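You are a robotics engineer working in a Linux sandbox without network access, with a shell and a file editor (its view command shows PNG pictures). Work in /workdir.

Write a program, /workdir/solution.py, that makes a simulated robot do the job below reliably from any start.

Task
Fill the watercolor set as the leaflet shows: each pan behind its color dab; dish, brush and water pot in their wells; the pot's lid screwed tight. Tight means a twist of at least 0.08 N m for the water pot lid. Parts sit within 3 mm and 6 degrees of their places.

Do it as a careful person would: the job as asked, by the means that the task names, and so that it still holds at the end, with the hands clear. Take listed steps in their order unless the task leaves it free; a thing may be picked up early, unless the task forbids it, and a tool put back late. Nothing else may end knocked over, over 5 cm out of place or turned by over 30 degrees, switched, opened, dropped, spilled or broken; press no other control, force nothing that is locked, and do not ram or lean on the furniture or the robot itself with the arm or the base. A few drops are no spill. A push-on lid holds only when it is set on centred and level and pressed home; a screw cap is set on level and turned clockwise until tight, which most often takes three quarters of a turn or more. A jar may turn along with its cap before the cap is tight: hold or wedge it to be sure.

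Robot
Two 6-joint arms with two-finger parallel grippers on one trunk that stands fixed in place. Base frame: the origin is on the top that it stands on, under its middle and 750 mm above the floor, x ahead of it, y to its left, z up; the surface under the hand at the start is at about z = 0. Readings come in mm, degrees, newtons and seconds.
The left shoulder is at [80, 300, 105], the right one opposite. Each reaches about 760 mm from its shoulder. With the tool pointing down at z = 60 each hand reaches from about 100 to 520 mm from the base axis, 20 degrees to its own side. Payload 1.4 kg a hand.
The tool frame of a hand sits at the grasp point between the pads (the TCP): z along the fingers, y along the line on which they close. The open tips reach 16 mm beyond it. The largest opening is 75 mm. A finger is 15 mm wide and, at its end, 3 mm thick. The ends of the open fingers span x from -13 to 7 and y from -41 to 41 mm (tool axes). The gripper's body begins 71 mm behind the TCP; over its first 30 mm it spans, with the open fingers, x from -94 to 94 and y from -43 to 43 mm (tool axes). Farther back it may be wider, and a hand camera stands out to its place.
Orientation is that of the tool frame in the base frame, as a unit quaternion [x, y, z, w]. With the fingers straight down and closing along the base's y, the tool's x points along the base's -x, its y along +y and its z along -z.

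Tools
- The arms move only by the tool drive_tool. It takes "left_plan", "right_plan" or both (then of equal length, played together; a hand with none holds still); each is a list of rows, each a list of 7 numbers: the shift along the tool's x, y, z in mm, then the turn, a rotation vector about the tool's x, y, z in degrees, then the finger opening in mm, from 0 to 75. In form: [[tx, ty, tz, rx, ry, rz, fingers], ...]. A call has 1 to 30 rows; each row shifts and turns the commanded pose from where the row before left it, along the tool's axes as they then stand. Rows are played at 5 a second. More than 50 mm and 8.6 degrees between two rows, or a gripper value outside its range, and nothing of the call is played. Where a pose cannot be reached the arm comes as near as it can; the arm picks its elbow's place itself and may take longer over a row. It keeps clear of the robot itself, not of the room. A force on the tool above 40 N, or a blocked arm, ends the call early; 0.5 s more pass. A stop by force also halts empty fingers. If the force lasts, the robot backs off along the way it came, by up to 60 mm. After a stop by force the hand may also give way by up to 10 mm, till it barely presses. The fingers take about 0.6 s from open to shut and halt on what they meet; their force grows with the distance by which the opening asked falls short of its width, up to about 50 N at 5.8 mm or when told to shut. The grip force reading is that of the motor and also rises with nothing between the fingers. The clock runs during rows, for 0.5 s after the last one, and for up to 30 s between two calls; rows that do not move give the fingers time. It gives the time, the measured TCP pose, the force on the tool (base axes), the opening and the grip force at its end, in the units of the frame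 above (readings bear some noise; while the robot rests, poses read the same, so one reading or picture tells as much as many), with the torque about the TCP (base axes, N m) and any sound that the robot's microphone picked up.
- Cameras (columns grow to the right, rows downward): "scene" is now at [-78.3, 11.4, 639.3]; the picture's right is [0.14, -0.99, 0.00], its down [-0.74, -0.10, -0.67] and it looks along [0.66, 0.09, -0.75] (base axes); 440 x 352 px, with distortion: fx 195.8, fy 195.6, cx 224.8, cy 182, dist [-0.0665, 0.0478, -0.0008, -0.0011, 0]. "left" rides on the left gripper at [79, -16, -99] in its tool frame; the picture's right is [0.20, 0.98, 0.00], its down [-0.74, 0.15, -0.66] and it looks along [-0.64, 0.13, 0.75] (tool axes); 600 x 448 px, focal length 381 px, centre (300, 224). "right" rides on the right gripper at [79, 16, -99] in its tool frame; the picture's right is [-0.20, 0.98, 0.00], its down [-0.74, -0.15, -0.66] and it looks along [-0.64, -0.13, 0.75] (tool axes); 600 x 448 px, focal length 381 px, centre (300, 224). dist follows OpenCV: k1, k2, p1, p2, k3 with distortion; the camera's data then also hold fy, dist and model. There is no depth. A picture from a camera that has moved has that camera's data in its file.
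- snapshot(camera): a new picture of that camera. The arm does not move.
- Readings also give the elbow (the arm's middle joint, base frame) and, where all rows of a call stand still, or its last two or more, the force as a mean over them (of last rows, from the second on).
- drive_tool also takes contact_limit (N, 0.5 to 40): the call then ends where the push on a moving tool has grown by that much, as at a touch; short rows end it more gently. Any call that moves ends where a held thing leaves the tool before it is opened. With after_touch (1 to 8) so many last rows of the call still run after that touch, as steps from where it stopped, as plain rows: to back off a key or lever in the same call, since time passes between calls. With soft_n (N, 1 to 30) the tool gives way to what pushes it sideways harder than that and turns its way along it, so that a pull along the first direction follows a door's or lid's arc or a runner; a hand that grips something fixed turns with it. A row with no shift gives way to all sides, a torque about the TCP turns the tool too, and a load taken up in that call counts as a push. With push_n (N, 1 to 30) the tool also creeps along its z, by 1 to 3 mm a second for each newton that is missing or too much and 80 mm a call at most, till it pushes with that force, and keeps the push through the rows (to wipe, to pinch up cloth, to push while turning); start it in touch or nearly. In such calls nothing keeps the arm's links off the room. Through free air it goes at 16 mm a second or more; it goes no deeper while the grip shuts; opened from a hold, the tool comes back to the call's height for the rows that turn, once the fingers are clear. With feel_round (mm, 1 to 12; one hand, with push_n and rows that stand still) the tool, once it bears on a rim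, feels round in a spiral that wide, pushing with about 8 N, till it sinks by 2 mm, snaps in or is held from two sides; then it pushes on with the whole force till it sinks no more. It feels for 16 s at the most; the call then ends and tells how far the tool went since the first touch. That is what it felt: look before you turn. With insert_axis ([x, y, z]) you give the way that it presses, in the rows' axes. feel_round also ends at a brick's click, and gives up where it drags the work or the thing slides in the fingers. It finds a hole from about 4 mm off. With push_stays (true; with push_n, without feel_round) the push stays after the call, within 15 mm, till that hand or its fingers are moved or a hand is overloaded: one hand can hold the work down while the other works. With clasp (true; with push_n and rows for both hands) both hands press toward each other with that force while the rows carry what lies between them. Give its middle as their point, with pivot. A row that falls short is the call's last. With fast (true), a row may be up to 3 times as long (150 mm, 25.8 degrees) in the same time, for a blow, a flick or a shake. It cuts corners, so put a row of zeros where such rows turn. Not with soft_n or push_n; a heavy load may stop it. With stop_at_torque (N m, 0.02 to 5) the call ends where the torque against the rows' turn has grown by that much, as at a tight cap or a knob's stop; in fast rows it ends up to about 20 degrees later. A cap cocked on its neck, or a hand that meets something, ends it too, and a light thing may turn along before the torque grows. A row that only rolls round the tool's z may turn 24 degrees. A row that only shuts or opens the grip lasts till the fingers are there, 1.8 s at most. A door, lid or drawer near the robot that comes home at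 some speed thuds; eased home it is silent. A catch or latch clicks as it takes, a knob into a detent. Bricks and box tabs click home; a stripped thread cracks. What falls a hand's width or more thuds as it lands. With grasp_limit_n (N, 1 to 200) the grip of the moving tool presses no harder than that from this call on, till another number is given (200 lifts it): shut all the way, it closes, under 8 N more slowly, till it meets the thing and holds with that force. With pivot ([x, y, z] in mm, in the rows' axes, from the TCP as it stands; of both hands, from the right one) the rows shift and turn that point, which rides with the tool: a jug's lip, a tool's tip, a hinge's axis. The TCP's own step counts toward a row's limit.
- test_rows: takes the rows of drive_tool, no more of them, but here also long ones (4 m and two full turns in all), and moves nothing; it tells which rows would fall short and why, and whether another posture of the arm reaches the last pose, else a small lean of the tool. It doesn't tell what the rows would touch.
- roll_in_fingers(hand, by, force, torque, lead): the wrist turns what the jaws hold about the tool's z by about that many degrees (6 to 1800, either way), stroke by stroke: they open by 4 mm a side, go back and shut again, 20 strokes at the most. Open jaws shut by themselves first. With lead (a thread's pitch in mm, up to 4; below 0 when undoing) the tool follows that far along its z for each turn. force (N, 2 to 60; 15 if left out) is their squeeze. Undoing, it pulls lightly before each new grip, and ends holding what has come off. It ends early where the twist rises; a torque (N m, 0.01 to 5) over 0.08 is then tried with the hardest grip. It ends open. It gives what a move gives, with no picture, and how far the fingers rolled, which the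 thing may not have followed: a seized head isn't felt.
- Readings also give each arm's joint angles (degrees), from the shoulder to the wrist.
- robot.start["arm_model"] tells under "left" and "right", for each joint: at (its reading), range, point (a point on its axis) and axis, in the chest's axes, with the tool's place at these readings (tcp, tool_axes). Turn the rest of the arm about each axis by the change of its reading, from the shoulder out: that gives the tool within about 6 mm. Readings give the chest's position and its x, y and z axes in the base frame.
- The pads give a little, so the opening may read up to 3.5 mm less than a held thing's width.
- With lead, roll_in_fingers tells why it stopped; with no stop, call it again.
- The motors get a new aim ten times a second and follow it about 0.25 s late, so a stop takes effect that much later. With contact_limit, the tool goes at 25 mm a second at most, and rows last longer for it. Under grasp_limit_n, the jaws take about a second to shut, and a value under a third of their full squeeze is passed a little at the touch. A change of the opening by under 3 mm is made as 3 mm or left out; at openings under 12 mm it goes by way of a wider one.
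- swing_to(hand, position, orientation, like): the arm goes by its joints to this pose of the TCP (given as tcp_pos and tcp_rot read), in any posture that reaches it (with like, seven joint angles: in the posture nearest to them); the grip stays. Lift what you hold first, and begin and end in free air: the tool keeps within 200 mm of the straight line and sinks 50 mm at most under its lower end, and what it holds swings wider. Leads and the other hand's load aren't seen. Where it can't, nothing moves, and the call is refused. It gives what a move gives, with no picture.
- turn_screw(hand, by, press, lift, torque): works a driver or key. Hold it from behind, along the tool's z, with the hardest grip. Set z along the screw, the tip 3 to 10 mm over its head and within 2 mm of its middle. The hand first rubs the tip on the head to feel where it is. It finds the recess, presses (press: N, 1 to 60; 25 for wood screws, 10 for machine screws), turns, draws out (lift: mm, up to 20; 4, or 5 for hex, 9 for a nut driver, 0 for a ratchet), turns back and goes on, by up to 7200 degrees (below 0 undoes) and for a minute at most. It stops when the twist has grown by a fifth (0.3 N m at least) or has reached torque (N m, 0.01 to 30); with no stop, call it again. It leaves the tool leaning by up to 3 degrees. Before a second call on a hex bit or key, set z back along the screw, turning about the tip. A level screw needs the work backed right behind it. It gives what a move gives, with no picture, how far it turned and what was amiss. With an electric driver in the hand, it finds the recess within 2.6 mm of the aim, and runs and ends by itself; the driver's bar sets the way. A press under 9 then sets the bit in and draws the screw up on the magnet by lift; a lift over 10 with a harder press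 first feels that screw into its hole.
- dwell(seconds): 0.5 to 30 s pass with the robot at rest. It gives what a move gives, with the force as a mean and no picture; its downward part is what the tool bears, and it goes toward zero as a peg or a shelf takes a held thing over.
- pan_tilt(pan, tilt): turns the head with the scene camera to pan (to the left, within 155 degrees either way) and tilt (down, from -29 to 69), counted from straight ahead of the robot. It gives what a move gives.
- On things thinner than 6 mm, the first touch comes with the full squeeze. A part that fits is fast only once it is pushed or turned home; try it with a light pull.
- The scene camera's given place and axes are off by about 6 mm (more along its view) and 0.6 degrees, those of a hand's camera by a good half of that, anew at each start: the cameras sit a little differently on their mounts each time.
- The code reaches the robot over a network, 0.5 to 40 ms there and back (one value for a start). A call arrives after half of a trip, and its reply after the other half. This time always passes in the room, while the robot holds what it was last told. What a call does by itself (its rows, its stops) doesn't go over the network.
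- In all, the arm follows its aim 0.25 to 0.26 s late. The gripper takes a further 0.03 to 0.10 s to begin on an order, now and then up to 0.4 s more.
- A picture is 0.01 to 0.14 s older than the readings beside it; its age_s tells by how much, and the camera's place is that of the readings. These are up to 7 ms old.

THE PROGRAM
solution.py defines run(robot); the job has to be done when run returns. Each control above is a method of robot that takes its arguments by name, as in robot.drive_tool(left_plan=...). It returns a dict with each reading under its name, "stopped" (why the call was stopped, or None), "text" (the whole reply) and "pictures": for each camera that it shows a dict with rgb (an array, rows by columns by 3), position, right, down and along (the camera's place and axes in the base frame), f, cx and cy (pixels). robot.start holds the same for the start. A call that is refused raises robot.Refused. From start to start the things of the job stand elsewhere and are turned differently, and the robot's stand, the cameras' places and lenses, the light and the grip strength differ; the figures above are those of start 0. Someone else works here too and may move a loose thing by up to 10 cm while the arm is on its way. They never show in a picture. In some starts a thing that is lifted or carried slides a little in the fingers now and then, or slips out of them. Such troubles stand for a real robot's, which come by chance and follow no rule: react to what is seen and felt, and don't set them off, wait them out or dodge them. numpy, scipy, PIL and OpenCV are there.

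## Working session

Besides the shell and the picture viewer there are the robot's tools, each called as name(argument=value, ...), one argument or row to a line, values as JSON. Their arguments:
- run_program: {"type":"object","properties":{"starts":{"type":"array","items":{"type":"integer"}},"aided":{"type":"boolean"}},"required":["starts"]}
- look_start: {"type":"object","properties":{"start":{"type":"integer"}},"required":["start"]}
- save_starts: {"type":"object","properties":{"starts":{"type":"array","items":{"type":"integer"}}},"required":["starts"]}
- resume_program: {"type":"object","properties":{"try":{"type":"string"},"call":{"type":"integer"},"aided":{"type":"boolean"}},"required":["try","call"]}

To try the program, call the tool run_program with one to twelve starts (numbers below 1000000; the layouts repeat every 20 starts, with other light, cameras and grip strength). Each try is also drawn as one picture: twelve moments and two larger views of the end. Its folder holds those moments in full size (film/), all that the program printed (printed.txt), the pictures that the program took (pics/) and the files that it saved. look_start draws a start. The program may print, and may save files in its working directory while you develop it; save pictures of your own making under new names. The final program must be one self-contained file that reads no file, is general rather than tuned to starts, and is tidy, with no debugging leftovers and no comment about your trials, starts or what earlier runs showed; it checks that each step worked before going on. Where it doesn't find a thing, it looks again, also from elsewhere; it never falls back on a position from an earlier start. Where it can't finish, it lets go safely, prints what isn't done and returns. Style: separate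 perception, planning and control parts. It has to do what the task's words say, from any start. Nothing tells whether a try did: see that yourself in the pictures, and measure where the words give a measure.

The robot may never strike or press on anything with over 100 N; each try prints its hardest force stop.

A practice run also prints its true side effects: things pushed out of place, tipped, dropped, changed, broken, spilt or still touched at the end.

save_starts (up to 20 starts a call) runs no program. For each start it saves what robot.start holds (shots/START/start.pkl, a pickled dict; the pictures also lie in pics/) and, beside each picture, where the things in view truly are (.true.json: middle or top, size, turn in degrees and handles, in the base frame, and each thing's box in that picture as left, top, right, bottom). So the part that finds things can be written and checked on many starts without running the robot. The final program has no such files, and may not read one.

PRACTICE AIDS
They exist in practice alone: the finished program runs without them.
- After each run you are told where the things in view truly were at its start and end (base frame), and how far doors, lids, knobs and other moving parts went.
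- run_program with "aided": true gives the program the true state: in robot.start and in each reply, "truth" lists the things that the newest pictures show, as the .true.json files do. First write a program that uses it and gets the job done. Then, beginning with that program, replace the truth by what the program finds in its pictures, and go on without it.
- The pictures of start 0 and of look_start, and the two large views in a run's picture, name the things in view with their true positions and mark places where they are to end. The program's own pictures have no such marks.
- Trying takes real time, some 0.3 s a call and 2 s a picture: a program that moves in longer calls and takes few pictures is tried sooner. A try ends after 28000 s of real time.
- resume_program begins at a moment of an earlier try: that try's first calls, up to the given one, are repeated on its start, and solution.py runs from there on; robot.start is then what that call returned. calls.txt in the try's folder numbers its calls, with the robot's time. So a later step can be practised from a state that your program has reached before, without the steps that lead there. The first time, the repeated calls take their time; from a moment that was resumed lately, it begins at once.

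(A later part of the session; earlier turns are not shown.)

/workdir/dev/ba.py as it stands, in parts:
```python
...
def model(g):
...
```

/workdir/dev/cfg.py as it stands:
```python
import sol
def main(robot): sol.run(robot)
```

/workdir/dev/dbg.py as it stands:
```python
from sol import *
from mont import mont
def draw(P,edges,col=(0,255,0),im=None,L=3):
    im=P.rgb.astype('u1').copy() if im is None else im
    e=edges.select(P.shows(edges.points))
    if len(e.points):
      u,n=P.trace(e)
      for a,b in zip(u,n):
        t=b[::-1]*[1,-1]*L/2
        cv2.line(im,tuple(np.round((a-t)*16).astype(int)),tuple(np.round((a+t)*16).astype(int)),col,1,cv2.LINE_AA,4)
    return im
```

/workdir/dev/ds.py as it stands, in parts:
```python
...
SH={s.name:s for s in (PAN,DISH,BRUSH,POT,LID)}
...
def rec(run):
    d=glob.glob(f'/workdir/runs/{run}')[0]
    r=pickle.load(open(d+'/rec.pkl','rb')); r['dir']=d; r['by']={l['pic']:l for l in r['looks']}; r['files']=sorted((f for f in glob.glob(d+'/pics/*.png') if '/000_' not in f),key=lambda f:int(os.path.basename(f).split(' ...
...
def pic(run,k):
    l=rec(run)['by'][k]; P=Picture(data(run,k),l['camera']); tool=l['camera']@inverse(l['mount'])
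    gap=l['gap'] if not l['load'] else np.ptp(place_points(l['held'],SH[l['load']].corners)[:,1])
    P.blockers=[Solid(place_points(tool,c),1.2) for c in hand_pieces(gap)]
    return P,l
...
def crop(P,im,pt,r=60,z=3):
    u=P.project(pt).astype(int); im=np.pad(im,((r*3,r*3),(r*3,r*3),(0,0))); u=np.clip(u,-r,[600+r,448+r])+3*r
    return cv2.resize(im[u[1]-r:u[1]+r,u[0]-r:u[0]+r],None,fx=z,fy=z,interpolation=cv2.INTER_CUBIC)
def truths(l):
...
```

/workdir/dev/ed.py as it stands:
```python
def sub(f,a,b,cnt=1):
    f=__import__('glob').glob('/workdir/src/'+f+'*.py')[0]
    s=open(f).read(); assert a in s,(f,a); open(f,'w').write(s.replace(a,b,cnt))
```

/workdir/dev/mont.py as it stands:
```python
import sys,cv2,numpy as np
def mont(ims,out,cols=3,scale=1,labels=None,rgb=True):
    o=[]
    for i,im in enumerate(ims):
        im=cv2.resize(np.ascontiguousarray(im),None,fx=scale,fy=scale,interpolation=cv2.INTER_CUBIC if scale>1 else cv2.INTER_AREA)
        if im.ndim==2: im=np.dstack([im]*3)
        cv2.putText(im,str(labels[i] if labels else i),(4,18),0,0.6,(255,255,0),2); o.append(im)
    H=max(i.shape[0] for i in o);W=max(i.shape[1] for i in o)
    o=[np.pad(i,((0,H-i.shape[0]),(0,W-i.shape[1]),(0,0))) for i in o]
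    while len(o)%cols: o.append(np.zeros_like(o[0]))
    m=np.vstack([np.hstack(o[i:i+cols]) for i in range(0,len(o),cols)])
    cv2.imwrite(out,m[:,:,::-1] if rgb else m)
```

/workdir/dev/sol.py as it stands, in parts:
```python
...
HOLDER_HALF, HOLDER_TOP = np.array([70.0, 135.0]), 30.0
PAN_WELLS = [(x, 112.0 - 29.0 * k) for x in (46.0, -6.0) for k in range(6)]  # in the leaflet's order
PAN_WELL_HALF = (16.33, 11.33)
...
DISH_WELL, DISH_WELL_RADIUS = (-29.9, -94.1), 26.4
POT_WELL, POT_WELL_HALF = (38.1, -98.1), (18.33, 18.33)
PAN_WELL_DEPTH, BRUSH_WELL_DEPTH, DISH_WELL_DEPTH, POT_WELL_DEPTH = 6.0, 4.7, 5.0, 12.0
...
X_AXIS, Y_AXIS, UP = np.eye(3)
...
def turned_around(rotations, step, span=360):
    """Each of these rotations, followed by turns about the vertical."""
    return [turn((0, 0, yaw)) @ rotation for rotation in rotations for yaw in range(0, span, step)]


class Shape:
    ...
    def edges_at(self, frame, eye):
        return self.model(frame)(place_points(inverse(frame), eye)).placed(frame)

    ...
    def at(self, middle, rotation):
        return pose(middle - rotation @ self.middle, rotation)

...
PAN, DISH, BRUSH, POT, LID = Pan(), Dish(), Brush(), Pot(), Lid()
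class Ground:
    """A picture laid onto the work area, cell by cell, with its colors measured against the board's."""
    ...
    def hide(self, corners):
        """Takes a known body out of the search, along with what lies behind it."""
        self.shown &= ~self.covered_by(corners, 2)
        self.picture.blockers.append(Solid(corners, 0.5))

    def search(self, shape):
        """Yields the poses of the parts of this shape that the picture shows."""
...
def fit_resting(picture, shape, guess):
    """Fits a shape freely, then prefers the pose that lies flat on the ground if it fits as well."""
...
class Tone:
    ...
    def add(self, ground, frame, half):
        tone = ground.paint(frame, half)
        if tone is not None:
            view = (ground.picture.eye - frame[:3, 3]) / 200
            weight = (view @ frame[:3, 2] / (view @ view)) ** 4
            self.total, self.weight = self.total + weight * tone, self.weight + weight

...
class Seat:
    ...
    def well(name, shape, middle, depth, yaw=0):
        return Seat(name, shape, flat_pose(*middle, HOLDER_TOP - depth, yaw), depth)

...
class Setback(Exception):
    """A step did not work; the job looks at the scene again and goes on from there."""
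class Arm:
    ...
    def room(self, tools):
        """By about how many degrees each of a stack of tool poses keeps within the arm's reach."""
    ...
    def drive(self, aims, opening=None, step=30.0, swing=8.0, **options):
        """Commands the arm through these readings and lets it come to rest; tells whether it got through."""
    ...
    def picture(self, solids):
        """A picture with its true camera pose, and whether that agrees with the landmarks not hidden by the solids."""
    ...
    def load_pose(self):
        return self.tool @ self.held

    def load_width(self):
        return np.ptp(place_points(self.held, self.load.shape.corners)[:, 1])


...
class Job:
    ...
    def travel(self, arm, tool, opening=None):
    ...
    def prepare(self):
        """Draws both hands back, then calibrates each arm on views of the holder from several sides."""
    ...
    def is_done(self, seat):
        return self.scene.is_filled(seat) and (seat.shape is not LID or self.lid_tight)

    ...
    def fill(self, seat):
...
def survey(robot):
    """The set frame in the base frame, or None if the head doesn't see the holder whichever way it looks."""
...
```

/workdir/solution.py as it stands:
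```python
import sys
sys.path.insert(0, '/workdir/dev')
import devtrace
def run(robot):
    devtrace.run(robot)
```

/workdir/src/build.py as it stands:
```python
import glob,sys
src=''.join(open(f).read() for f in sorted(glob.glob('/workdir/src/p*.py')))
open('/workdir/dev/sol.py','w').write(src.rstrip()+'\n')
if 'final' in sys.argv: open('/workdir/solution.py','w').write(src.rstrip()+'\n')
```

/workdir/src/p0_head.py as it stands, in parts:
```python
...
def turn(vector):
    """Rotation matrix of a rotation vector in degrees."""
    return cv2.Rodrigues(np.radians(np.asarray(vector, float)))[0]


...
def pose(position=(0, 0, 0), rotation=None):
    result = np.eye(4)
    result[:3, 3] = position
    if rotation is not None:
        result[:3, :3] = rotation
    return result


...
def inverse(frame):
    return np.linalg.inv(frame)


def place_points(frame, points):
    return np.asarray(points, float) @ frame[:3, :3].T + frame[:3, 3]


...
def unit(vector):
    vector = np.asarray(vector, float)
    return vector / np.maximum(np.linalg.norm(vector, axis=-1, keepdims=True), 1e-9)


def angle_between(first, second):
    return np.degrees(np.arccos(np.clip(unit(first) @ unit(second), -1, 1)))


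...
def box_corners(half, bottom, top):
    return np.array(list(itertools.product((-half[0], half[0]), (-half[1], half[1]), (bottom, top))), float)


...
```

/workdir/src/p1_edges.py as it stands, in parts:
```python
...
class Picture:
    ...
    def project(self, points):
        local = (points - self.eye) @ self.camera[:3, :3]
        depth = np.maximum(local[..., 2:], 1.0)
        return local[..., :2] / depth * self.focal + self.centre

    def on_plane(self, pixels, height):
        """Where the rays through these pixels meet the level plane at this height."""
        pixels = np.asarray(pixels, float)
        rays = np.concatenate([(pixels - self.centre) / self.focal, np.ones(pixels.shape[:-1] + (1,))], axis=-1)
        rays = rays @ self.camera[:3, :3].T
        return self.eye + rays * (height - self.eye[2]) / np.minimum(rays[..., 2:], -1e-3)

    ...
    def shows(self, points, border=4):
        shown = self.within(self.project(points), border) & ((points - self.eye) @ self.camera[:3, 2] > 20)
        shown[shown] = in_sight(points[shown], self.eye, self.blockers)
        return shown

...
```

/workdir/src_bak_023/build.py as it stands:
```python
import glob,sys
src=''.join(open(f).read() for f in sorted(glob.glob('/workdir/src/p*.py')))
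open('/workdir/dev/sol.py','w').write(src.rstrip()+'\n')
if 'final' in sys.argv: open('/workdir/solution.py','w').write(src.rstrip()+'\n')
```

```bash
cd /workdir/dev; cat > t50.py <<'E'
from ds import *
import sys
for run in ('035_start151','035_start157'):
    r=rec(run); ims=[];lab=[]
    for l in r['looks']:
        T=[x for x in l['truth'] or [] if x['name']=='large watercolor pan' and np.linalg.norm((np.array(x['centre'])-l['origin'])[:2]-POT_WELL)<20]
        if not T or l['n']>640: continue
        P,l=pic(run,l['pic']); mid=np.array(T[0]['centre'])-l['origin']
        if P.shows(mid[None]+box_corners((14,14),7,8)).mean()>0.7 and np.linalg.norm(mid-P.eye)<260:
            ims.append(crop(P,P.rgb.astype('u1'),mid,50,2)); lab.append(l['pic']); last=(mid,T[0]['yaw'],T[0]['tilt'])
    print(run,len(ims),last)
    mont(ims[:12],f'/workdir/v/well{run[-3:]}.png',6,1,lab)
a=[cv2.imread(f'/workdir/v/well{s}.png') for s in (151,157)]
cv2.imwrite('/workdir/v/well.png',np.vstack(a))
E
python3 t50.py;  grep -E "FILL|TESTDROP|RECOVER|PLAN|STOP|SHORT" ../runs/035_start157/log.txt | cut -c1-170 | head -62 | tail -52
```

```text
035_start151 19 (array([  39., -100.,   34.]), 174.0, 90)
035_start157 19 (array([ 39.3, -91. ,  31. ]), -89.0, 157)
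[129   227s] RECOVER test drop
[195   387s] FILL pan 4 of the back row
[260   557s] PLAN pan 4 of the back row: left w32.0 pan [-64.9 190.4  19. ] y171 t0 ERR[-0.2  0.4  0. ] dy-0.5 tt0 tilt 0->0 rest None cpu 0.0
[270   583s] TESTDROP pan at [34.  45.3 48.4]
[271   586s] RECOVER test drop
[337   742s] PLAN pan 4 of the back row: left w22.0 pan [41.5 49.5 37. ] y46 t0 ERR[ 0.2  0.5 -0. ] dy-0.1 tt0 tilt 0->0 rest None cpu 0.0
[424   971s] FILL pan 5 of the back row
[492  1155s] PLAN pan 5 of the back row: left w32.0 pan [102.4 237.9  19. ] y44 t0 ERR[ 0.1 -0.1  0. ] dy-0.4 tt0 tilt 0->0 rest None cpu 0.0
[580  1390s] FILL pan 6 of the back row
[633  1542s] PLAN pan 6 of the back row: left w32.0 pan [ -64.  -190.4   19. ] y-5 t0 ERR[ 0.7 -0.4  0. ] dy-0.0 tt0 tilt 0->0 rest None cpu 0.0
[641  1562s] TESTDROP pan at [ 44.8 -34.3  46.8]
[642  1565s] RECOVER test drop
[643  1566s] FILL pan 1 of the front row
[643  1566s] PLAN pan 1 of the front row: left w32.0 pan [-65.  255.3  19. ] y-4 t0 ERR[-0.3  0.3  0. ] dy-0.2 tt0 tilt 0->0 rest None cpu 0.1
[652  1585s] TESTDROP pan at [-34.4 183.9  42.8]
[653  1588s] RECOVER test drop
[654  1589s] FILL pan 2 of the front row
[654  1589s] PLAN pan 2 of the front row: left w32.0 pan [  95.2 -190.3   19. ] y160 t0 ERR[-0.1 -0.3  0. ] dy0.1 tt0 tilt 0->0 rest None cpu 0.1
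[673  1631s] FILL pan 3 of the front row
[673  1631s] PLAN pan 3 of the front row: left w32.0 pan [ 15.1 190.2  19. ] y160 t0 ERR[-0.2  0.2 -0. ] dy0.1 tt0 tilt 0->0 rest None cpu 0.0
[691  1663s] FILL pan 4 of the front row
[691  1663s] PLAN pan 4 of the front row: left w32.0 pan [ 95.2 319.6  19. ] y22 t0 ERR[-0.1 -0.4 -0. ] dy0.1 tt0 tilt 0->0 rest None cpu 0.0
[700  1691s] TESTDROP pan at [-4.9 23.5 44.9]
[701  1694s] RECOVER test drop
[702  1695s] FILL pan 5 of the front row
[702  1695s] PLAN pan 5 of the front row: left w22.0 pan [-65.1 320.9  19. ] y7 t0 ERR[-0.4  0.9  0. ] dy-0.3 tt0 tilt 0->0 rest None cpu 0.0
[728  1737s] RECOVER the pan does not go in
[743  1758s] PLAN pan 5 of the front row: left w22.0 pan [ -64.4 -189.7   19. ] y1 t0 ERR[ 0.3  0.3 -0. ] dy-0.3 tt0 tilt 0->0 rest None cpu 0.0
[785  1825s] RECOVER the pan does not go in
[798  1845s] PLAN pan 5 of the front row: left w22.0 pan [ -65.2 -189.6   19. ] y-2 t0 ERR[0.5 0.4 0. ] dy-0.2 tt0 tilt 0->0 rest None cpu 0.0
[822  1883s] RECOVER the pan does not go in
[839  1906s] PLAN pan 5 of the front row: left w22.0 pan [ -69.2 -192.3   19.1] y-4 t0 ERR[ 0.5 -0.3  0.1] dy0.1 tt0 tilt 0->0 rest None cpu 0.0
[883  1974s] RECOVER the pan does not go in
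[896  1994s] PLAN pan 5 of the front row: left w22.0 pan [ -64.5 -189.5   19. ] y-1 t0 ERR[ 0.2 -0.5 -0. ] dy-0.2 tt0 tilt 0->0 rest None cpu 0.0
[918  2035s]    STOP drive_tool stopped in row 16 (left hand): the force on the tool passed its limit at 43 N (the readings are from after the stop); the commanded pose i
[922  2041s] RECOVER the pan does not go in
[933  2057s] PLAN pan 5 of the front row: left w22.0 pan [ -65.5 -189.6   19. ] y-0 t0 ERR[ 0.2 -0.6  0. ] dy-0.0 tt0 tilt 0->0 rest None cpu 0.1
[975  2128s] RECOVER the pan does not go in
[989  2152s] PLAN pan 5 of the front row: left w22.0 pan [ -72.8 -188.3   19. ] y-4 t0 ERR[-0.1 -0.3 -0. ] dy0.3 tt0 tilt 0->0 rest None cpu 0.0
[1007  2184s] FILL pan 6 of the front row
[1007  2184s] PLAN pan 6 of the front row: left w32.0 pan [ 22.8 238.5  19. ] y138 t0 ERR[-0.5  0.5  0. ] dy0.2 tt0 tilt 0->0 rest None cpu 0.1
[1026  2217s] FILL dish
[1026  2217s] PLAN dish: right w52.0 dish [ -83.8 -316.2   19.5] y-8 t0 ERR[-0.1 -0.2 -0.5] dy0.0 tt0 tilt 0->0 rest None cpu 0.0
[1035  2235s] TESTDROP dish at [-31.2 -94.2  46.8]
[1036  2239s] RECOVER test drop
[1037  2240s] FILL brush
[1037  2240s] PLAN brush: left w8.0 brush [124.3   0.2  23. ] y-90 t0 ERR[0.  0.2 0. ] dy-0.0 tt15 tilt 0->0 rest None cpu 0.1
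[1049  2263s] TESTDROP brush at [54.7 16.5 50.7]
[1050  2264s] RECOVER test drop
[1051  2265s] FILL water pot
[1051  2265s] PLAN water pot: right w36.0 water pot [   6.2 -319.9   32.5] y33 t0 ERR[-0.1  0.1 -0.5] dy0.2 tt0 tilt 0->0 rest None cpu 0.0
[1061  2283s] TESTDROP water pot at [  21.8 -206.5   44.7]
```

View /workdir/v/well.png

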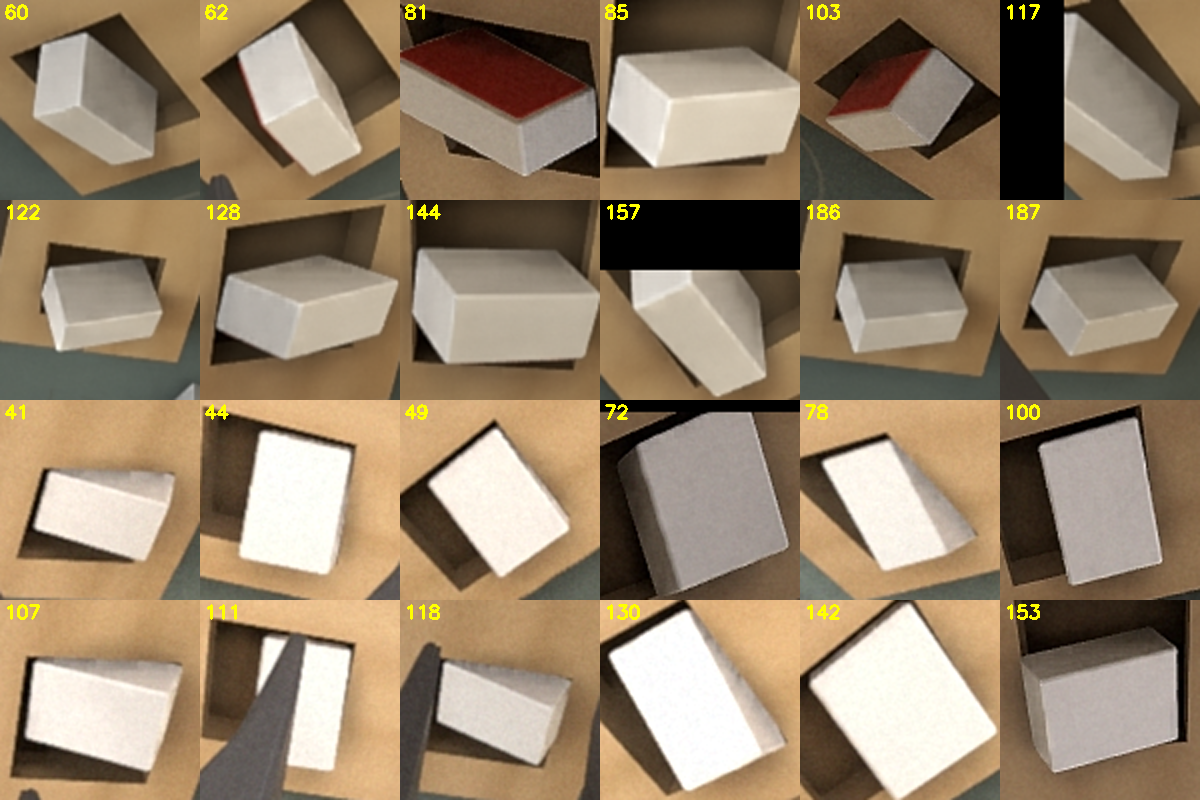

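```bash
cd /workdir/dev; cat > t51.py <<'E'
from ds import *
import sys,sol
V='-v' in sys.argv
for run in ('035_start151','035_start157'):
    r=rec(run); res=[]
    for l in r['looks']:
        T=[x for x in l['truth'] or [] if x['name']=='large watercolor pan' and np.linalg.norm((np.array(x['centre'])-l['origin'])[:2]-POT_WELL)<20]
        if not T: continue
        P,l=pic(run,l['pic']); mid=np.array(T[0]['centre'])-l['origin']
        if l['load']: continue
        if P.shows(mid[None]+box_corners((14,14),7,8)).mean()>0.9 and np.linalg.norm(mid-P.eye)<260:
            g=Ground(P,l['board'])
            for n,fr,*_ in l['after']:
                if np.linalg.norm(fr[:3,3]-mid)>25: g.hide(place_points(fr,SH[n].corners))
            log=[]
            old=Ground.bears_out
            def bo(s,shape,fit,e=None):
                ok=old(s,shape,fit,e); m=place_points(fit.pose,shape.middle)
                eye=place_points(inverse(fit.pose),s.picture.eye)
                if np.linalg.norm(m-mid)<20: log.append((round(fit.support,2),round(fit.weakest,2),fit.count,len(shape.model(fit.pose)(eye).points),round(float(angle_between(fit.pose[:3,2],UP))),(m-mid).round(),ok))
                return ok
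            Ground.bears_out=bo
            F=[f for f in g.search(PAN) if np.linalg.norm(place_points(f,PAN.middle)-mid)<20]
            Ground.bears_out=old
            res.append(bool(F) and np.linalg.norm(place_points(F[0],PAN.middle)-mid)<3 and abs(angle_between(F[0][:3,2],UP)-T[0]['tilt'])<8)
            if V and len(res)<=9 or F and not res[-1]: print(l['pic'],'z',mid[2],'tilt',T[0]['tilt'],'found',bool(F),res[-1],sorted(log,key=lambda a:-a[0])[:2])
            if len(res)>=24: break
    print(run,sum(res),'of',len(res))
E
python3 t51.py -v
```

```text
60 z 34.0 tilt 90 found False False [(0.72, 0.3, 55, 63, 90, array([-1.,  4.,  4.]), False), (0.64, 0.11, 62, 63, 86, array([-2.,  6.,  8.]), False)]
62 z 34.0 tilt 90 found False False [(0.62, 0.43, 63, 63, 90, array([-7.,  1., 12.]), False), (0.62, 0.43, 63, 63, 90, array([-7.,  1., 12.]), False)]
85 z 34.0 tilt 90 found False False [(0.74, 0.41, 46, 46, 63, array([-5., -1., 11.]), False), (0.66, 0.16, 52, 52, 75, array([-4., 11.,  7.]), False)]
103 z 34.0 tilt 90 found False False []
122 z 34.0 tilt 90 found False False [(0.63, 0.24, 50, 52, 85, array([ 1., 11.,  7.]), False), (0.61, 0.41, 56, 63, 167, array([0., 6., 5.]), False)]
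128 z 34.0 tilt 90 found False False [(0.65, 0.44, 63, 63, 87, array([-4.,  5., 11.]), False), (0.58, 0.38, 63, 63, 87, array([-4.,  5., 11.]), False)]
144 z 34.0 tilt 90 found False False [(0.6, 0.35, 52, 52, 90, array([-1.,  2.,  7.]), False), (0.6, 0.35, 52, 52, 90, array([-1.,  2.,  7.]), False)]
186 z 34.0 tilt 90 found False False [(0.68, 0.47, 48, 63, 85, array([1., 5., 4.]), False), (0.66, 0.42, 48, 63, 85, array([1., 5., 4.]), False)]
187 z 34.0 tilt 90 found False False []
192 z 34.0 tilt 90 found True False [(0.76, 0.61, 48, 63, 85, array([ 1., -7.,  5.]), np.True_), (0.75, 0.57, 48, 63, 85, array([ 1., -7.,  5.]), np.True_)]
035_start151 0 of 23
41 z 31.0 tilt 157 found False False [(0.97, 0.91, 39, 52, 158, array([-1.,  1.,  1.]), False), (0.95, 0.91, 40, 52, 158, array([-1.,  1.,  1.]), False)]
44 z 31.0 tilt 157 found False False [(0.93, 0.9, 39, 63, 155, array([-1., -1.,  1.]), False), (0.58, 0.37, 60, 63, 95, array([-9.,  2., 15.]), False)]
49 z 31.0 tilt 157 found False False [(0.89, 0.77, 41, 52, 156, array([-1., -0.,  2.]), False), (0.88, 0.76, 41, 63, 157, array([-1., -0.,  2.]), False)]
78 z 31.0 tilt 157 found False False [(0.66, 0.33, 63, 63, 130, array([-10.,   9.,  14.]), False), (0.46, 0.1, 59, 64, 5, array([-3.,  5.,  5.]), False)]
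100 z 31.0 tilt 157 found False False [(0.99, 0.99, 34, 49, 158, array([-0., -1., -1.]), False), (0.99, 0.99, 34, 49, 158, array([-0., -1., -1.]), False)]
107 z 31.0 tilt 157 found False False [(0.66, 0.44, 51, 63, 168, array([-3.,  5.,  6.]), False), (0.65, 0.27, 58, 63, 111, array([-4., -2., 10.]), False)]
118 z 31.0 tilt 157 found False False [(0.76, 0.55, 40, 52, 164, array([-1.,  6.,  5.]), False), (0.76, 0.54, 40, 52, 164, array([-0.,  5.,  5.]), False)]
130 z 31.0 tilt 157 found False False [(0.65, 0.39, 49, 63, 122, array([-3., -5.,  4.]), False), (0.64, 0.35, 55, 63, 120, array([-4., -3.,  6.]), False)]
142 z 31.0 tilt 157 found False False [(0.95, 0.92, 36, 49, 160, array([-1., -1.,  0.]), False), (0.57, 0.41, 49, 49, 90, array([-10.,  -0.,  15.]), False)]
035_start157 0 of 24
```

```bash
cd /workdir/dev; python3 - <<'E'
from ed import sub
sub('p0','''                   for middle, half, top in tops], axis=0)
''','''                   for middle, half, top in tops], axis=0)


def in_a_well(points):
    """Which of these points lie under the holder's top in one of the wider wells, give or take 2 mm."""
    wells = [(middle, PAN_WELL_HALF, PAN_WELL_DEPTH) for middle in PAN_WELLS]
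    wells += [(DISH_WELL, (DISH_WELL_RADIUS,) * 2, DISH_WELL_DEPTH), (POT_WELL, POT_WELL_HALF, POT_WELL_DEPTH)]
    return np.any([(np.abs(points - (*middle, HOLDER_TOP)) < np.r_[half, depth] + 2).all(axis=1)
                   for middle, half, depth in wells], axis=0) & (points[:, 2] < HOLDER_TOP)
''')
sub('p4','''        least_count = ((0.7 if expected is None else 0.5) + care) * len(shape.model(fit.pose)(eye).points)
''','''        points = shape.edges_at(fit.pose, self.picture.eye).points
        least_count = ((0.7 if expected is None else 0.5) + care) * max(np.sum(~in_a_well(points)), len(points) / 2)
''')
sub('p4','''                        + turned_around([turn((90, 0, 0)), turn((0, 90, 0))], 15, 180))

''','''                        + turned_around([turn((90, 0, 0)), turn((0, 90, 0))], 15, 180))
        leans = ((0, 45), (45, 0), (68, 0), (22, 90), (45, 90), (68, 90))
        self.wedged = turned_around([turn((0, pitch, 0)) @ turn((roll, 0, 0)) for pitch, roll in leans], 15)

    def guesses(self, cells):
        """On the holder a pan may also stick in a well at any slant."""
        usual, unusual = super().guesses(cells)
        place = cells.mean(axis=0)
        if (np.abs(place[:2]) < HOLDER_HALF + 20).all():
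            unusual += [(place, rotation) for rotation in self.wedged]
        return usual, unusual

''')
E
cd ..; python3 src/build.py; cd dev; python3 t51.py -v | cut -c1-200
```

```text
60 z 34.0 tilt 90 found False False [(0.87, 0.75, 49, 63, 89, array([ 0., -0.,  0.]), False), (0.66, 0.15, 63, 63, 85, array([-3.,  9., 11.]), False)]
62 z 34.0 tilt 90 found False False [(0.62, 0.43, 63, 63, 90, array([-7.,  1., 12.]), False), (0.62, 0.43, 63, 63, 90, array([-7.,  1., 12.]), False)]
85 z 34.0 tilt 90 found False False [(0.8, 0.73, 52, 63, 89, array([-1.,  1.,  2.]), False), (0.72, 0.4, 60, 63, 88, array([-1.,  3.,  9.]), False)]
103 z 34.0 tilt 90 found False False [(0.91, 0.84, 51, 63, 91, array([-2., -1.,  1.]), False), (0.75, 0.56, 55, 63, 92, array([-6., -3.,  5.]), False)]
122 z 34.0 tilt 90 found False False [(0.67, 0.6, 55, 63, 86, array([-1.,  6.,  5.]), False), (0.63, 0.24, 50, 52, 85, array([ 1., 11.,  7.]), False)]
128 z 34.0 tilt 90 found False False [(0.66, 0.39, 63, 63, 87, array([-4.,  5., 12.]), False), (0.65, 0.44, 63, 63, 87, array([-4.,  5., 11.]), False)]
144 z 34.0 tilt 90 found False False [(0.78, 0.67, 51, 63, 89, array([-0.,  0.,  2.]), False), (0.69, 0.32, 63, 63, 88, array([-2.,  3., 11.]), False)]
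186 z 34.0 tilt 90 found False False [(0.73, 0.16, 59, 63, 88, array([ 0., 12., 10.]), False), (0.72, 0.14, 60, 63, 88, array([ 0., 12., 10.]), False)]
187 z 34.0 tilt 90 found False False [(0.8, 0.43, 52, 63, 89, array([-2.,  4.,  4.]), False), (0.69, 0.2, 56, 63, 88, array([-3.,  6.,  6.]), False)]
192 z 34.0 tilt 90 found True False [(0.76, 0.61, 48, 63, 85, array([ 1., -7.,  5.]), np.True_), (0.75, 0.57, 48, 63, 85, array([ 1., -7.,  5.]), np.True_)]
194 z 34.0 tilt 90 found True False [(0.81, 0.68, 52, 63, 93, array([-2., -2.,  4.]), np.True_), (0.74, 0.57, 55, 63, 93, array([-4., -4.,  6.]), False)]
035_start151 2 of 23
41 z 31.0 tilt 157 found False False [(0.97, 0.91, 39, 52, 158, array([-1.,  1.,  1.]), False), (0.95, 0.91, 40, 52, 158, array([-1.,  1.,  1.]), False)]
44 z 31.0 tilt 157 found False False [(0.93, 0.9, 39, 63, 155, array([-1., -1.,  1.]), False), (0.77, 0.53, 60, 63, 105, array([-8.,  1., 11.]), False)]
49 z 31.0 tilt 157 found False False [(0.89, 0.77, 41, 52, 156, array([-1., -0.,  2.]), False), (0.88, 0.76, 41, 63, 157, array([-1., -0.,  2.]), False)]
78 z 31.0 tilt 157 found False False [(0.7, 0.35, 52, 52, 89, array([-9.,  5., 17.]), False), (0.7, 0.35, 52, 52, 89, array([-9.,  5., 17.]), False)]
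100 z 31.0 tilt 157 found False False [(0.99, 0.99, 34, 49, 158, array([-0., -1., -1.]), False), (0.99, 0.99, 34, 49, 158, array([-0., -1., -1.]), False)]
107 z 31.0 tilt 157 found False False [(0.66, 0.44, 51, 63, 168, array([-3.,  5.,  6.]), False), (0.65, 0.27, 58, 63, 111, array([-4., -2., 10.]), False)]
118 z 31.0 tilt 157 found False False [(0.76, 0.55, 40, 52, 164, array([-1.,  6.,  5.]), False), (0.76, 0.54, 40, 52, 164, array([-0.,  5.,  5.]), False)]
130 z 31.0 tilt 157 found False False [(0.65, 0.39, 49, 63, 122, array([-3., -5.,  4.]), False), (0.64, 0.35, 55, 63, 120, array([-4., -3.,  6.]), False)]
142 z 31.0 tilt 157 found False False [(0.95, 0.92, 36, 49, 160, array([-1., -1.,  0.]), False), (0.73, 0.39, 63, 63, 119, array([-8.,  0., 18.]), False)]
035_start157 0 of 24
```

```bash
cd /workdir/dev; python3 - <<'E'
from ed import sub
sub('p4','''        points = shape.edges_at(fit.pose, self.picture.eye).points
        least_count = ((0.7 if expected is None else 0.5) + care) * max(np.sum(~in_a_well(points)), len(points) / 2)
''','''        sunk = in_a_well(shape.edges_at(fit.pose, self.picture.eye).points)
        least_count = ((0.7 if expected is None else 0.5) + care) * max(np.sum(~sunk), len(sunk) / 2)
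''')
sub('p4','''        if shape is PAN and not flat and unit(eye)[2] < 0.4:
''','''        if shape is PAN and not flat and unit(eye)[2] < 0.4 and not sunk.any():
''')
E
cd ..; python3 src/build.py; cd dev; python3 t51.py -v | cut -c1-130
```

```text
60 z 34.0 tilt 90 found True True [(0.87, 0.75, 49, 63, 89, array([ 0., -0.,  0.]), np.True_), (0.66, 0.15, 63, 63, 85, array([-3.
62 z 34.0 tilt 90 found False False [(0.62, 0.43, 63, 63, 90, array([-7.,  1., 12.]), False), (0.62, 0.43, 63, 63, 90, array([-7.,
85 z 34.0 tilt 90 found True True [(0.8, 0.73, 52, 63, 89, array([-1.,  1.,  2.]), np.True_), (0.72, 0.4, 60, 63, 88, array([-1., 
103 z 34.0 tilt 90 found True True [(0.91, 0.84, 51, 63, 91, array([-2., -1.,  1.]), np.True_), (0.75, 0.56, 55, 63, 92, array([-6
122 z 34.0 tilt 90 found False False [(0.67, 0.6, 55, 63, 86, array([-1.,  6.,  5.]), False), (0.63, 0.24, 50, 52, 85, array([ 1.,
128 z 34.0 tilt 90 found False False [(0.66, 0.39, 63, 63, 87, array([-4.,  5., 12.]), False), (0.65, 0.44, 63, 63, 87, array([-4.
144 z 34.0 tilt 90 found False False [(0.78, 0.67, 51, 63, 89, array([-0.,  0.,  2.]), False), (0.69, 0.32, 63, 63, 88, array([-2.
186 z 34.0 tilt 90 found False False [(0.73, 0.16, 59, 63, 88, array([ 0., 12., 10.]), False), (0.72, 0.14, 60, 63, 88, array([ 0.
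187 z 34.0 tilt 90 found False False [(0.8, 0.43, 52, 63, 89, array([-2.,  4.,  4.]), False), (0.69, 0.2, 56, 63, 88, array([-3., 
192 z 34.0 tilt 90 found True False [(0.76, 0.61, 48, 63, 85, array([ 1., -7.,  5.]), np.True_), (0.75, 0.57, 48, 63, 85, array([ 
194 z 34.0 tilt 90 found True False [(0.81, 0.68, 52, 63, 93, array([-2., -2.,  4.]), np.True_), (0.74, 0.57, 55, 63, 93, array([-
229 z 34.0 tilt 90 found True False [(0.88, 0.72, 52, 63, 92, array([-3., -2.,  2.]), np.True_), (0.67, 0.45, 58, 63, 93, array([-
035_start151 5 of 23
41 z 31.0 tilt 157 found True True [(0.97, 0.91, 39, 52, 158, array([-1.,  1.,  1.]), np.True_), (0.95, 0.91, 40, 52, 158, array([
44 z 31.0 tilt 157 found True True [(0.93, 0.9, 39, 63, 155, array([-1., -1.,  1.]), np.True_), (0.77, 0.53, 60, 63, 105, array([-
49 z 31.0 tilt 157 found True True [(0.89, 0.77, 41, 52, 156, array([-1., -0.,  2.]), np.True_), (0.88, 0.76, 41, 63, 157, array([
78 z 31.0 tilt 157 found False False [(0.7, 0.35, 52, 52, 89, array([-9.,  5., 17.]), False), (0.7, 0.35, 52, 52, 89, array([-9., 
100 z 31.0 tilt 157 found True True [(0.99, 0.99, 34, 49, 158, array([-0., -1., -1.]), np.True_), (0.99, 0.99, 34, 49, 158, array(
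107 z 31.0 tilt 157 found False False [(0.66, 0.44, 51, 63, 168, array([-3.,  5.,  6.]), False), (0.65, 0.27, 58, 63, 111, array([
118 z 31.0 tilt 157 found False False [(0.76, 0.55, 40, 52, 164, array([-1.,  6.,  5.]), False), (0.76, 0.54, 40, 52, 164, array([
130 z 31.0 tilt 157 found False False [(0.65, 0.39, 49, 63, 122, array([-3., -5.,  4.]), False), (0.64, 0.35, 55, 63, 120, array([
142 z 31.0 tilt 157 found True True [(0.95, 0.92, 36, 49, 160, array([-1., -1.,  0.]), np.True_), (0.73, 0.39, 63, 63, 119, array(
200 z 31.0 tilt 157 found True False [(0.86, 0.58, 40, 52, 64, array([-2.,  8.,  7.]), np.True_), (0.72, 0.48, 54, 63, 84, array([
275 z 31.0 tilt 157 found True False [(0.85, 0.64, 49, 63, 167, array([-5.,  2.,  7.]), np.True_), (0.73, 0.27, 48, 63, 92, array(
035_start157 8 of 24
```

```bash
cd /workdir/dev; python3 - <<'E'
from ed import sub
sub('p4','''            leaning = [fit for fit in fits if fit.support > 0.5 and fit.pose[2, 2] < 0.995]
''','''            sunk = [shape.lowered_on_ray(picture, fit.pose, 9) for fit in fits if fit.support > 0.4]
            sunk = [frame for frame in sunk if in_a_well(place_points(frame, shape.corners)).any()]
            fits += [fit_resting(picture, shape, frame) for frame in sunk]
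            leaning = [fit for fit in fits if fit.support > 0.5 and fit.pose[2, 2] < 0.995]
''')
sub('p4','''        return self.at(picture.on_plane(pixel, min(heights[first], middles[first, 2] + 1)), rotation)
''','''        return self.at(picture.on_plane(pixel, min(heights[first], middles[first, 2] + 1)), rotation)

    def lowered_on_ray(self, picture, frame, drop):
        """The pose that lies lower by drop and has its middle at the same pixel."""
        middle = place_points(frame, self.middle)
        return self.at(picture.on_plane(picture.project(middle), middle[2] - drop), frame[:3, :3])
''')
E
cd ..; python3 src/build.py; cd dev; time python3 t51.py -v | cut -c1-130
```

```text
60 z 34.0 tilt 90 found True True [(0.94, 0.85, 44, 63, 89, array([ 1., -2., -1.]), np.True_), (0.94, 0.86, 44, 63, 89, array([ 1.
62 z 34.0 tilt 90 found False False [(0.64, 0.4, 51, 63, 88, array([-6.,  1.,  7.]), False), (0.62, 0.43, 63, 63, 90, array([-7., 
85 z 34.0 tilt 90 found True True [(0.93, 0.82, 44, 63, 89, array([ 0., -1., -1.]), np.True_), (0.93, 0.82, 44, 63, 89, array([ 0.
103 z 34.0 tilt 90 found True True [(0.93, 0.87, 49, 63, 91, array([-1., -1.,  0.]), np.True_), (0.92, 0.88, 45, 63, 91, array([-0
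122 z 34.0 tilt 90 found True False [(0.9, 0.74, 44, 63, 87, array([ 0., -3., -1.]), np.True_), (0.85, 0.76, 49, 63, 88, array([ 0
128 z 34.0 tilt 90 found False False [(0.75, 0.48, 59, 63, 88, array([-1.,  3.,  8.]), False), (0.71, 0.48, 55, 63, 87, array([-0.
144 z 34.0 tilt 90 found True False [(0.92, 0.83, 44, 63, 89, array([ 0., -2., -3.]), np.True_), (0.91, 0.84, 44, 63, 89, array([ 
186 z 34.0 tilt 90 found True True [(0.93, 0.82, 44, 63, 92, array([ 0., -1., -1.]), np.True_), (0.93, 0.82, 44, 63, 88, array([ 0
187 z 34.0 tilt 90 found True True [(0.94, 0.88, 44, 63, 88, array([ 1., -2., -1.]), np.True_), (0.94, 0.86, 44, 63, 88, array([ 0
234 z 34.0 tilt 90 found True False [(0.86, 0.75, 38, 63, 89, array([-4., -1.,  3.]), np.True_), (0.84, 0.66, 38, 46, 89, array([-
035_start151 14 of 23
41 z 31.0 tilt 157 found True True [(1.0, 1.0, 24, 52, 158, array([ 3., -5., -6.]), np.True_), (0.99, 0.98, 18, 63, 160, array([ 4
44 z 31.0 tilt 157 found True True [(0.93, 0.9, 39, 63, 155, array([-1., -1.,  1.]), np.True_), (0.77, 0.53, 60, 63, 105, array([-
49 z 31.0 tilt 157 found True True [(0.93, 0.88, 38, 52, 153, array([-1., -1.,  1.]), np.True_), (0.9, 0.8, 41, 52, 156, array([-1
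78 z 31.0 tilt 157 found True True [(0.97, 0.96, 40, 63, 157, array([-1.,  1.,  0.]), np.True_), (0.97, 0.95, 40, 63, 157, array([
100 z 31.0 tilt 157 found True True [(1.0, 0.99, 34, 49, 157, array([ 0., -1., -1.]), np.True_), (1.0, 0.99, 34, 49, 157, array([ 
107 z 31.0 tilt 157 found True True [(0.9, 0.85, 40, 63, 160, array([-0.,  1.,  1.]), False), (0.9, 0.85, 40, 63, 160, array([-0.,
118 z 31.0 tilt 157 found False False [(0.76, 0.55, 40, 52, 164, array([-1.,  6.,  5.]), False), (0.76, 0.52, 39, 52, 164, array([
130 z 31.0 tilt 157 found False False [(0.65, 0.39, 49, 63, 122, array([-3., -5.,  4.]), False), (0.65, 0.37, 46, 63, 122, array([
142 z 31.0 tilt 157 found True True [(0.95, 0.92, 36, 49, 160, array([-1., -1.,  0.]), np.True_), (0.73, 0.39, 63, 63, 119, array(
153 z 31.0 tilt 157 found True False [(0.97, 0.94, 29, 63, 158, array([ 1.,  2., -5.]), np.True_), (0.97, 0.94, 29, 63, 158, array
200 z 31.0 tilt 157 found True False [(0.88, 0.67, 37, 52, 61, array([-1.,  1.,  3.]), np.True_), (0.87, 0.6, 37, 52, 60, array([-
275 z 31.0 tilt 157 found True False [(0.9, 0.78, 38, 63, 155, array([-0.,  0., -0.]), np.True_), (0.87, 0.72, 37, 63, 156, array(
374 z 25.0 tilt 180 found True False [(0.97, 0.93, 37, 63, 179, array([-2., -1.,  2.]), np.True_), (0.76, 0.61, 52, 52, 126, array
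035_start157 10 of 24
real	1m41.640s
user	1m41.400s
sys	0m0.260s
```

```bash
cd /workdir/dev; cat > t52.py <<'E'
from ds import *
import sys,time
for run in sys.argv[1:]:
    r=rec(run); n=0; t0=time.process_time(); known=[]
    for l in r['looks']:
        if l['n']<60: continue
        P,l=pic(run,l['pic']); g=Ground(P,l['board'])
        if l['load']: g.hide(place_points(l['camera']@inverse(l['mount'])@l['held'],SH[l['load']].corners))
        before=[(a,tuple(b[:3,3].round(1))) for a,b,_ in l['before']]
        for nm,fr,rg,*_ in l['after']:
            if rg<np.inf or (nm,tuple(fr[:3,3].round(1))) in before: g.hide(place_points(fr,SH[nm].corners))
        T=truths(l); n+=1
        for sh in (POT,DISH,LID,PAN,BRUSH):
            for f in g.search(sh):
                m=place_points(f,sh.middle)
                d=min([np.linalg.norm(place_points(t,sh.middle)-m) for s,t,_ in T if s is sh],default=99)
                if d>5: print(run,l['pic'],sh.name,m.round(),'tilt',round(angle_between(f[:3,2],UP)),'d',round(d),flush=True)
    print(run,n,'looks, cpu',round(time.process_time()-t0))
E
(python3 t52.py 034_start168 034_start146 030_start143 > /tmp/a.txt 2>&1 &); timeout 570 python3 t52.py 034_start154 034_start142 030_start145 > /tmp/b.txt 2>&1; sleep 10; cat /tmp/a.txt /tmp/b.txt
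cat > cfg_well.py <<'E'
# practice only: lets go of pans over the holder's wells, to rehearse the recovery
import sol, devtrace
from sol import *
from devtrace import log,G
def main(robot):
    rng=np.random.default_rng(int(abs(robot.start['left_tcp_pos'][0]*1000+robot.start['right_tcp_pos'][1]*77)))
    old=Job.carry; done=set()
    def carry(job,arm,frame):
        if arm.load.shape is PAN and job.current not in done and arm.load_pose[2,2]>0.9:
            done.add(job.current)
            where=POT_WELL if rng.random()<0.75 else DISH_WELL
            off=rng.uniform(-11,11,2)*(1 if where is POT_WELL else 1.8)
            fr=pose((*(where+off),40),turn((0,0,rng.uniform(-25,25)))@frame[:3,:3])
            tool=fr@inverse(arm.held)
            if arm.room(tool[None])[0]>3:
                job.travel(arm,tool); arm.drive([],arm.load_width()+6)
                log('TESTDROP at',arm.load_pose[:3,3]); arm.drive([],0)
                raise Setback('test drop')
        return old(job,arm,frame)
    Job.carry=carry
    job=Job(robot,inverse(survey(robot))); job.prepare()
    for seat in job.scene.seats[:9]:
        job.current=seat; job.fill(seat)
        if not job.is_done(seat): print('FAILED',seat.name); break
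E
cp cfg_well.py cfg.py
```

```text
034_start168 80 looks, cpu 101
034_start146 76 looks, cpu 106
030_start143 74 looks, cpu 119
034_start154 82 looks, cpu 112
034_start142 109 looks, cpu 191
030_start145 79 looks, cpu 128
```

run_program(
  starts=[151,153],
  aided=true,
)

```text
start 151: the program ran to its end; ended at 563 s after 282 calls; force stops 0; side effects: none; picture: runs/036_start151/film.png
truly, at the start (base frame, mm): large watercolor pan middle [380.0, 440.0, 19.0], turned -68.0 degrees; large watercolor pan middle [300.0, -70.0, 19.0], turned -89.0 degrees; square water pot middle [371.0, -135.0, 33.0], turned -172.0 degrees; large watercolor pan middle [220.0, 310.0, 19.0], turned -99.0 degrees; large watercolor pan middle [380.0, 375.0, 19.0], turned -110.0 degrees; short wash brush middle [409.0, 120.0, 23.0], turned -90.0 degrees; large watercolor pan middle [223.0, -52.0, 19.0], turned 69.0 degrees; large watercolor pan middle [220.0, 375.0, 19.0], turned -94.0 degrees; large watercolor pan middle [380.0, -70.0, 19.0], turned -110.0 degrees; large watercolor pan middle [300.0, 310.0, 19.0], turned -110.0 degrees; small mixing dish middle [161.0, -194.0, 16.0], turned -150.0 degrees; large watercolor pan middle [282.0, 389.0, 19.0], turned 19.0 degrees; large watercolor pan middle [380.0, 310.0, 19.0], turned -76.0 degrees; water pot lid middle [333.0, -281.0, 18.0], turned -31.0 degrees; watercolor board middle [305.0, 120.0, 12.0], turned -90.0 degrees; wooden pan holder middle [285.0, 120.0, 21.0], turned -90.0 degrees
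truly, at the end (base frame, mm): large watercolor pan middle [380.0, 440.0, 19.0], turned -68.0 degrees; large watercolor pan middle [331.0, 232.0, 31.0], turned 90.0 degrees; large watercolor pan middle [331.0, 174.0, 31.0], turned -90.0 degrees; square water pot middle [371.0, -135.0, 33.0], turned -172.0 degrees; large watercolor pan middle [324.0, 20.0, 29.0], turned 29.0 degrees; large watercolor pan middle [380.0, 375.0, 19.0], turned -110.0 degrees; short wash brush middle [409.0, 120.0, 23.0], turned -90.0 degrees; large watercolor pan middle [223.0, -52.0, 19.0], turned 68.0 degrees; large watercolor pan middle [220.0, 375.0, 19.0], turned -94.0 degrees; large watercolor pan middle [220.0, 440.0, 19.0], turned -83.0 degrees; large watercolor pan middle [380.0, -70.0, 19.0], turned -110.0 degrees; large watercolor pan middle [300.0, 310.0, 19.0], turned -110.0 degrees; small mixing dish middle [161.0, -194.0, 16.0], turned -150.0 degrees; large watercolor pan middle [282.0, 389.0, 19.0], turned 19.0 degrees; large watercolor pan middle [331.0, 203.0, 31.0], turned 89.0 degrees; water pot lid middle [333.0, -281.0, 18.0], turned -32.0 degrees
pan 1 of the back row: test drop
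pan 1 of the back row: the pan is not as it was seen before
pan 2 of the back row: test drop
pan 3 of the back row: test drop
pan 4 of the back row: test drop
pan 4 of the back row: the pan is not as it was seen before
FAILED pan 4 of the back row

start 153: the program ran to its end; ended at 834 s after 370 calls; force stops 0; side effects: none; picture: runs/036_start153/film.png
truly, at the start (base frame, mm): large watercolor pan middle [380.0, 240.0, 19.0], turned -68.0 degrees; large watercolor pan middle [300.0, 240.0, 19.0], turned -77.0 degrees; large watercolor pan middle [300.0, -270.0, 19.0], turned -89.0 degrees; square water pot middle [256.0, -350.0, 33.0], turned 29.0 degrees; large watercolor pan middle [220.0, 110.0, 19.0], turned -99.0 degrees; large watercolor pan middle [370.0, 187.0, 19.0], turned 23.0 degrees; short wash brush middle [409.0, -80.0, 23.0], turned -90.0 degrees; large watercolor pan middle [233.0, -255.0, 19.0], turned -15.0 degrees; large watercolor pan middle [220.0, 175.0, 19.0], turned -94.0 degrees; large watercolor pan middle [220.0, 240.0, 19.0], turned -83.0 degrees; large watercolor pan middle [380.0, -270.0, 19.0], turned -110.0 degrees; large watercolor pan middle [300.0, 110.0, 19.0], turned -110.0 degrees; small mixing dish middle [220.0, -480.0, 20.0], turned 80.0 degrees; large watercolor pan middle [300.0, 175.0, 19.0], turned -102.0 degrees; large watercolor pan middle [380.0, 110.0, 19.0], turned -76.0 degrees; napkin middle [562.0, 327.0, 18.0], its own corners [[598.0, 361.0, 1.0], [642.0, 278.0, 1.0], [567.0, 400.0, 1.0], [527.0, 420.0, 1.0]], 22% lying open
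truly, at the end (base frame, mm): large watercolor pan middle [331.0, 32.0, 31.0], turned -90.0 degrees; large watercolor pan middle [331.0, -26.0, 31.0], turned -90.0 degrees; square water pot middle [256.0, -350.0, 33.0], turned 29.0 degrees; large watercolor pan middle [331.0, -55.0, 31.0], turned -90.0 degrees; large watercolor pan middle [331.0, -113.0, 31.0], turned -90.0 degrees; short wash brush middle [409.0, -80.0, 23.0], turned -90.0 degrees; large watercolor pan middle [324.0, -173.0, 29.0], turned 101.0 degrees; large watercolor pan middle [279.0, 32.0, 31.0], turned -90.0 degrees; large watercolor pan middle [220.0, 240.0, 19.0], turned -83.0 degrees; large watercolor pan middle [279.0, 3.0, 31.0], turned -90.0 degrees; large watercolor pan middle [279.0, -26.0, 31.0], turned -90.0 degrees; small mixing dish middle [220.0, -480.0, 20.0], turned 80.0 degrees; large watercolor pan middle [300.0, 175.0, 19.0], turned -102.0 degrees; large watercolor pan middle [248.0, -173.0, 32.0], turned -88.0 degrees; water pot lid middle [305.0, -473.0, 18.0], turned -61.0 degrees; wooden pan holder middle [285.0, -80.0, 21.0], turned -90.0 degrees
pan 3 of the back row: test drop
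pan 3 of the back row: the pan has slipped out of the fingers
pan 4 of the back row: test drop
pan 6 of the back row: test drop
pan 2 of the front row: test drop
```

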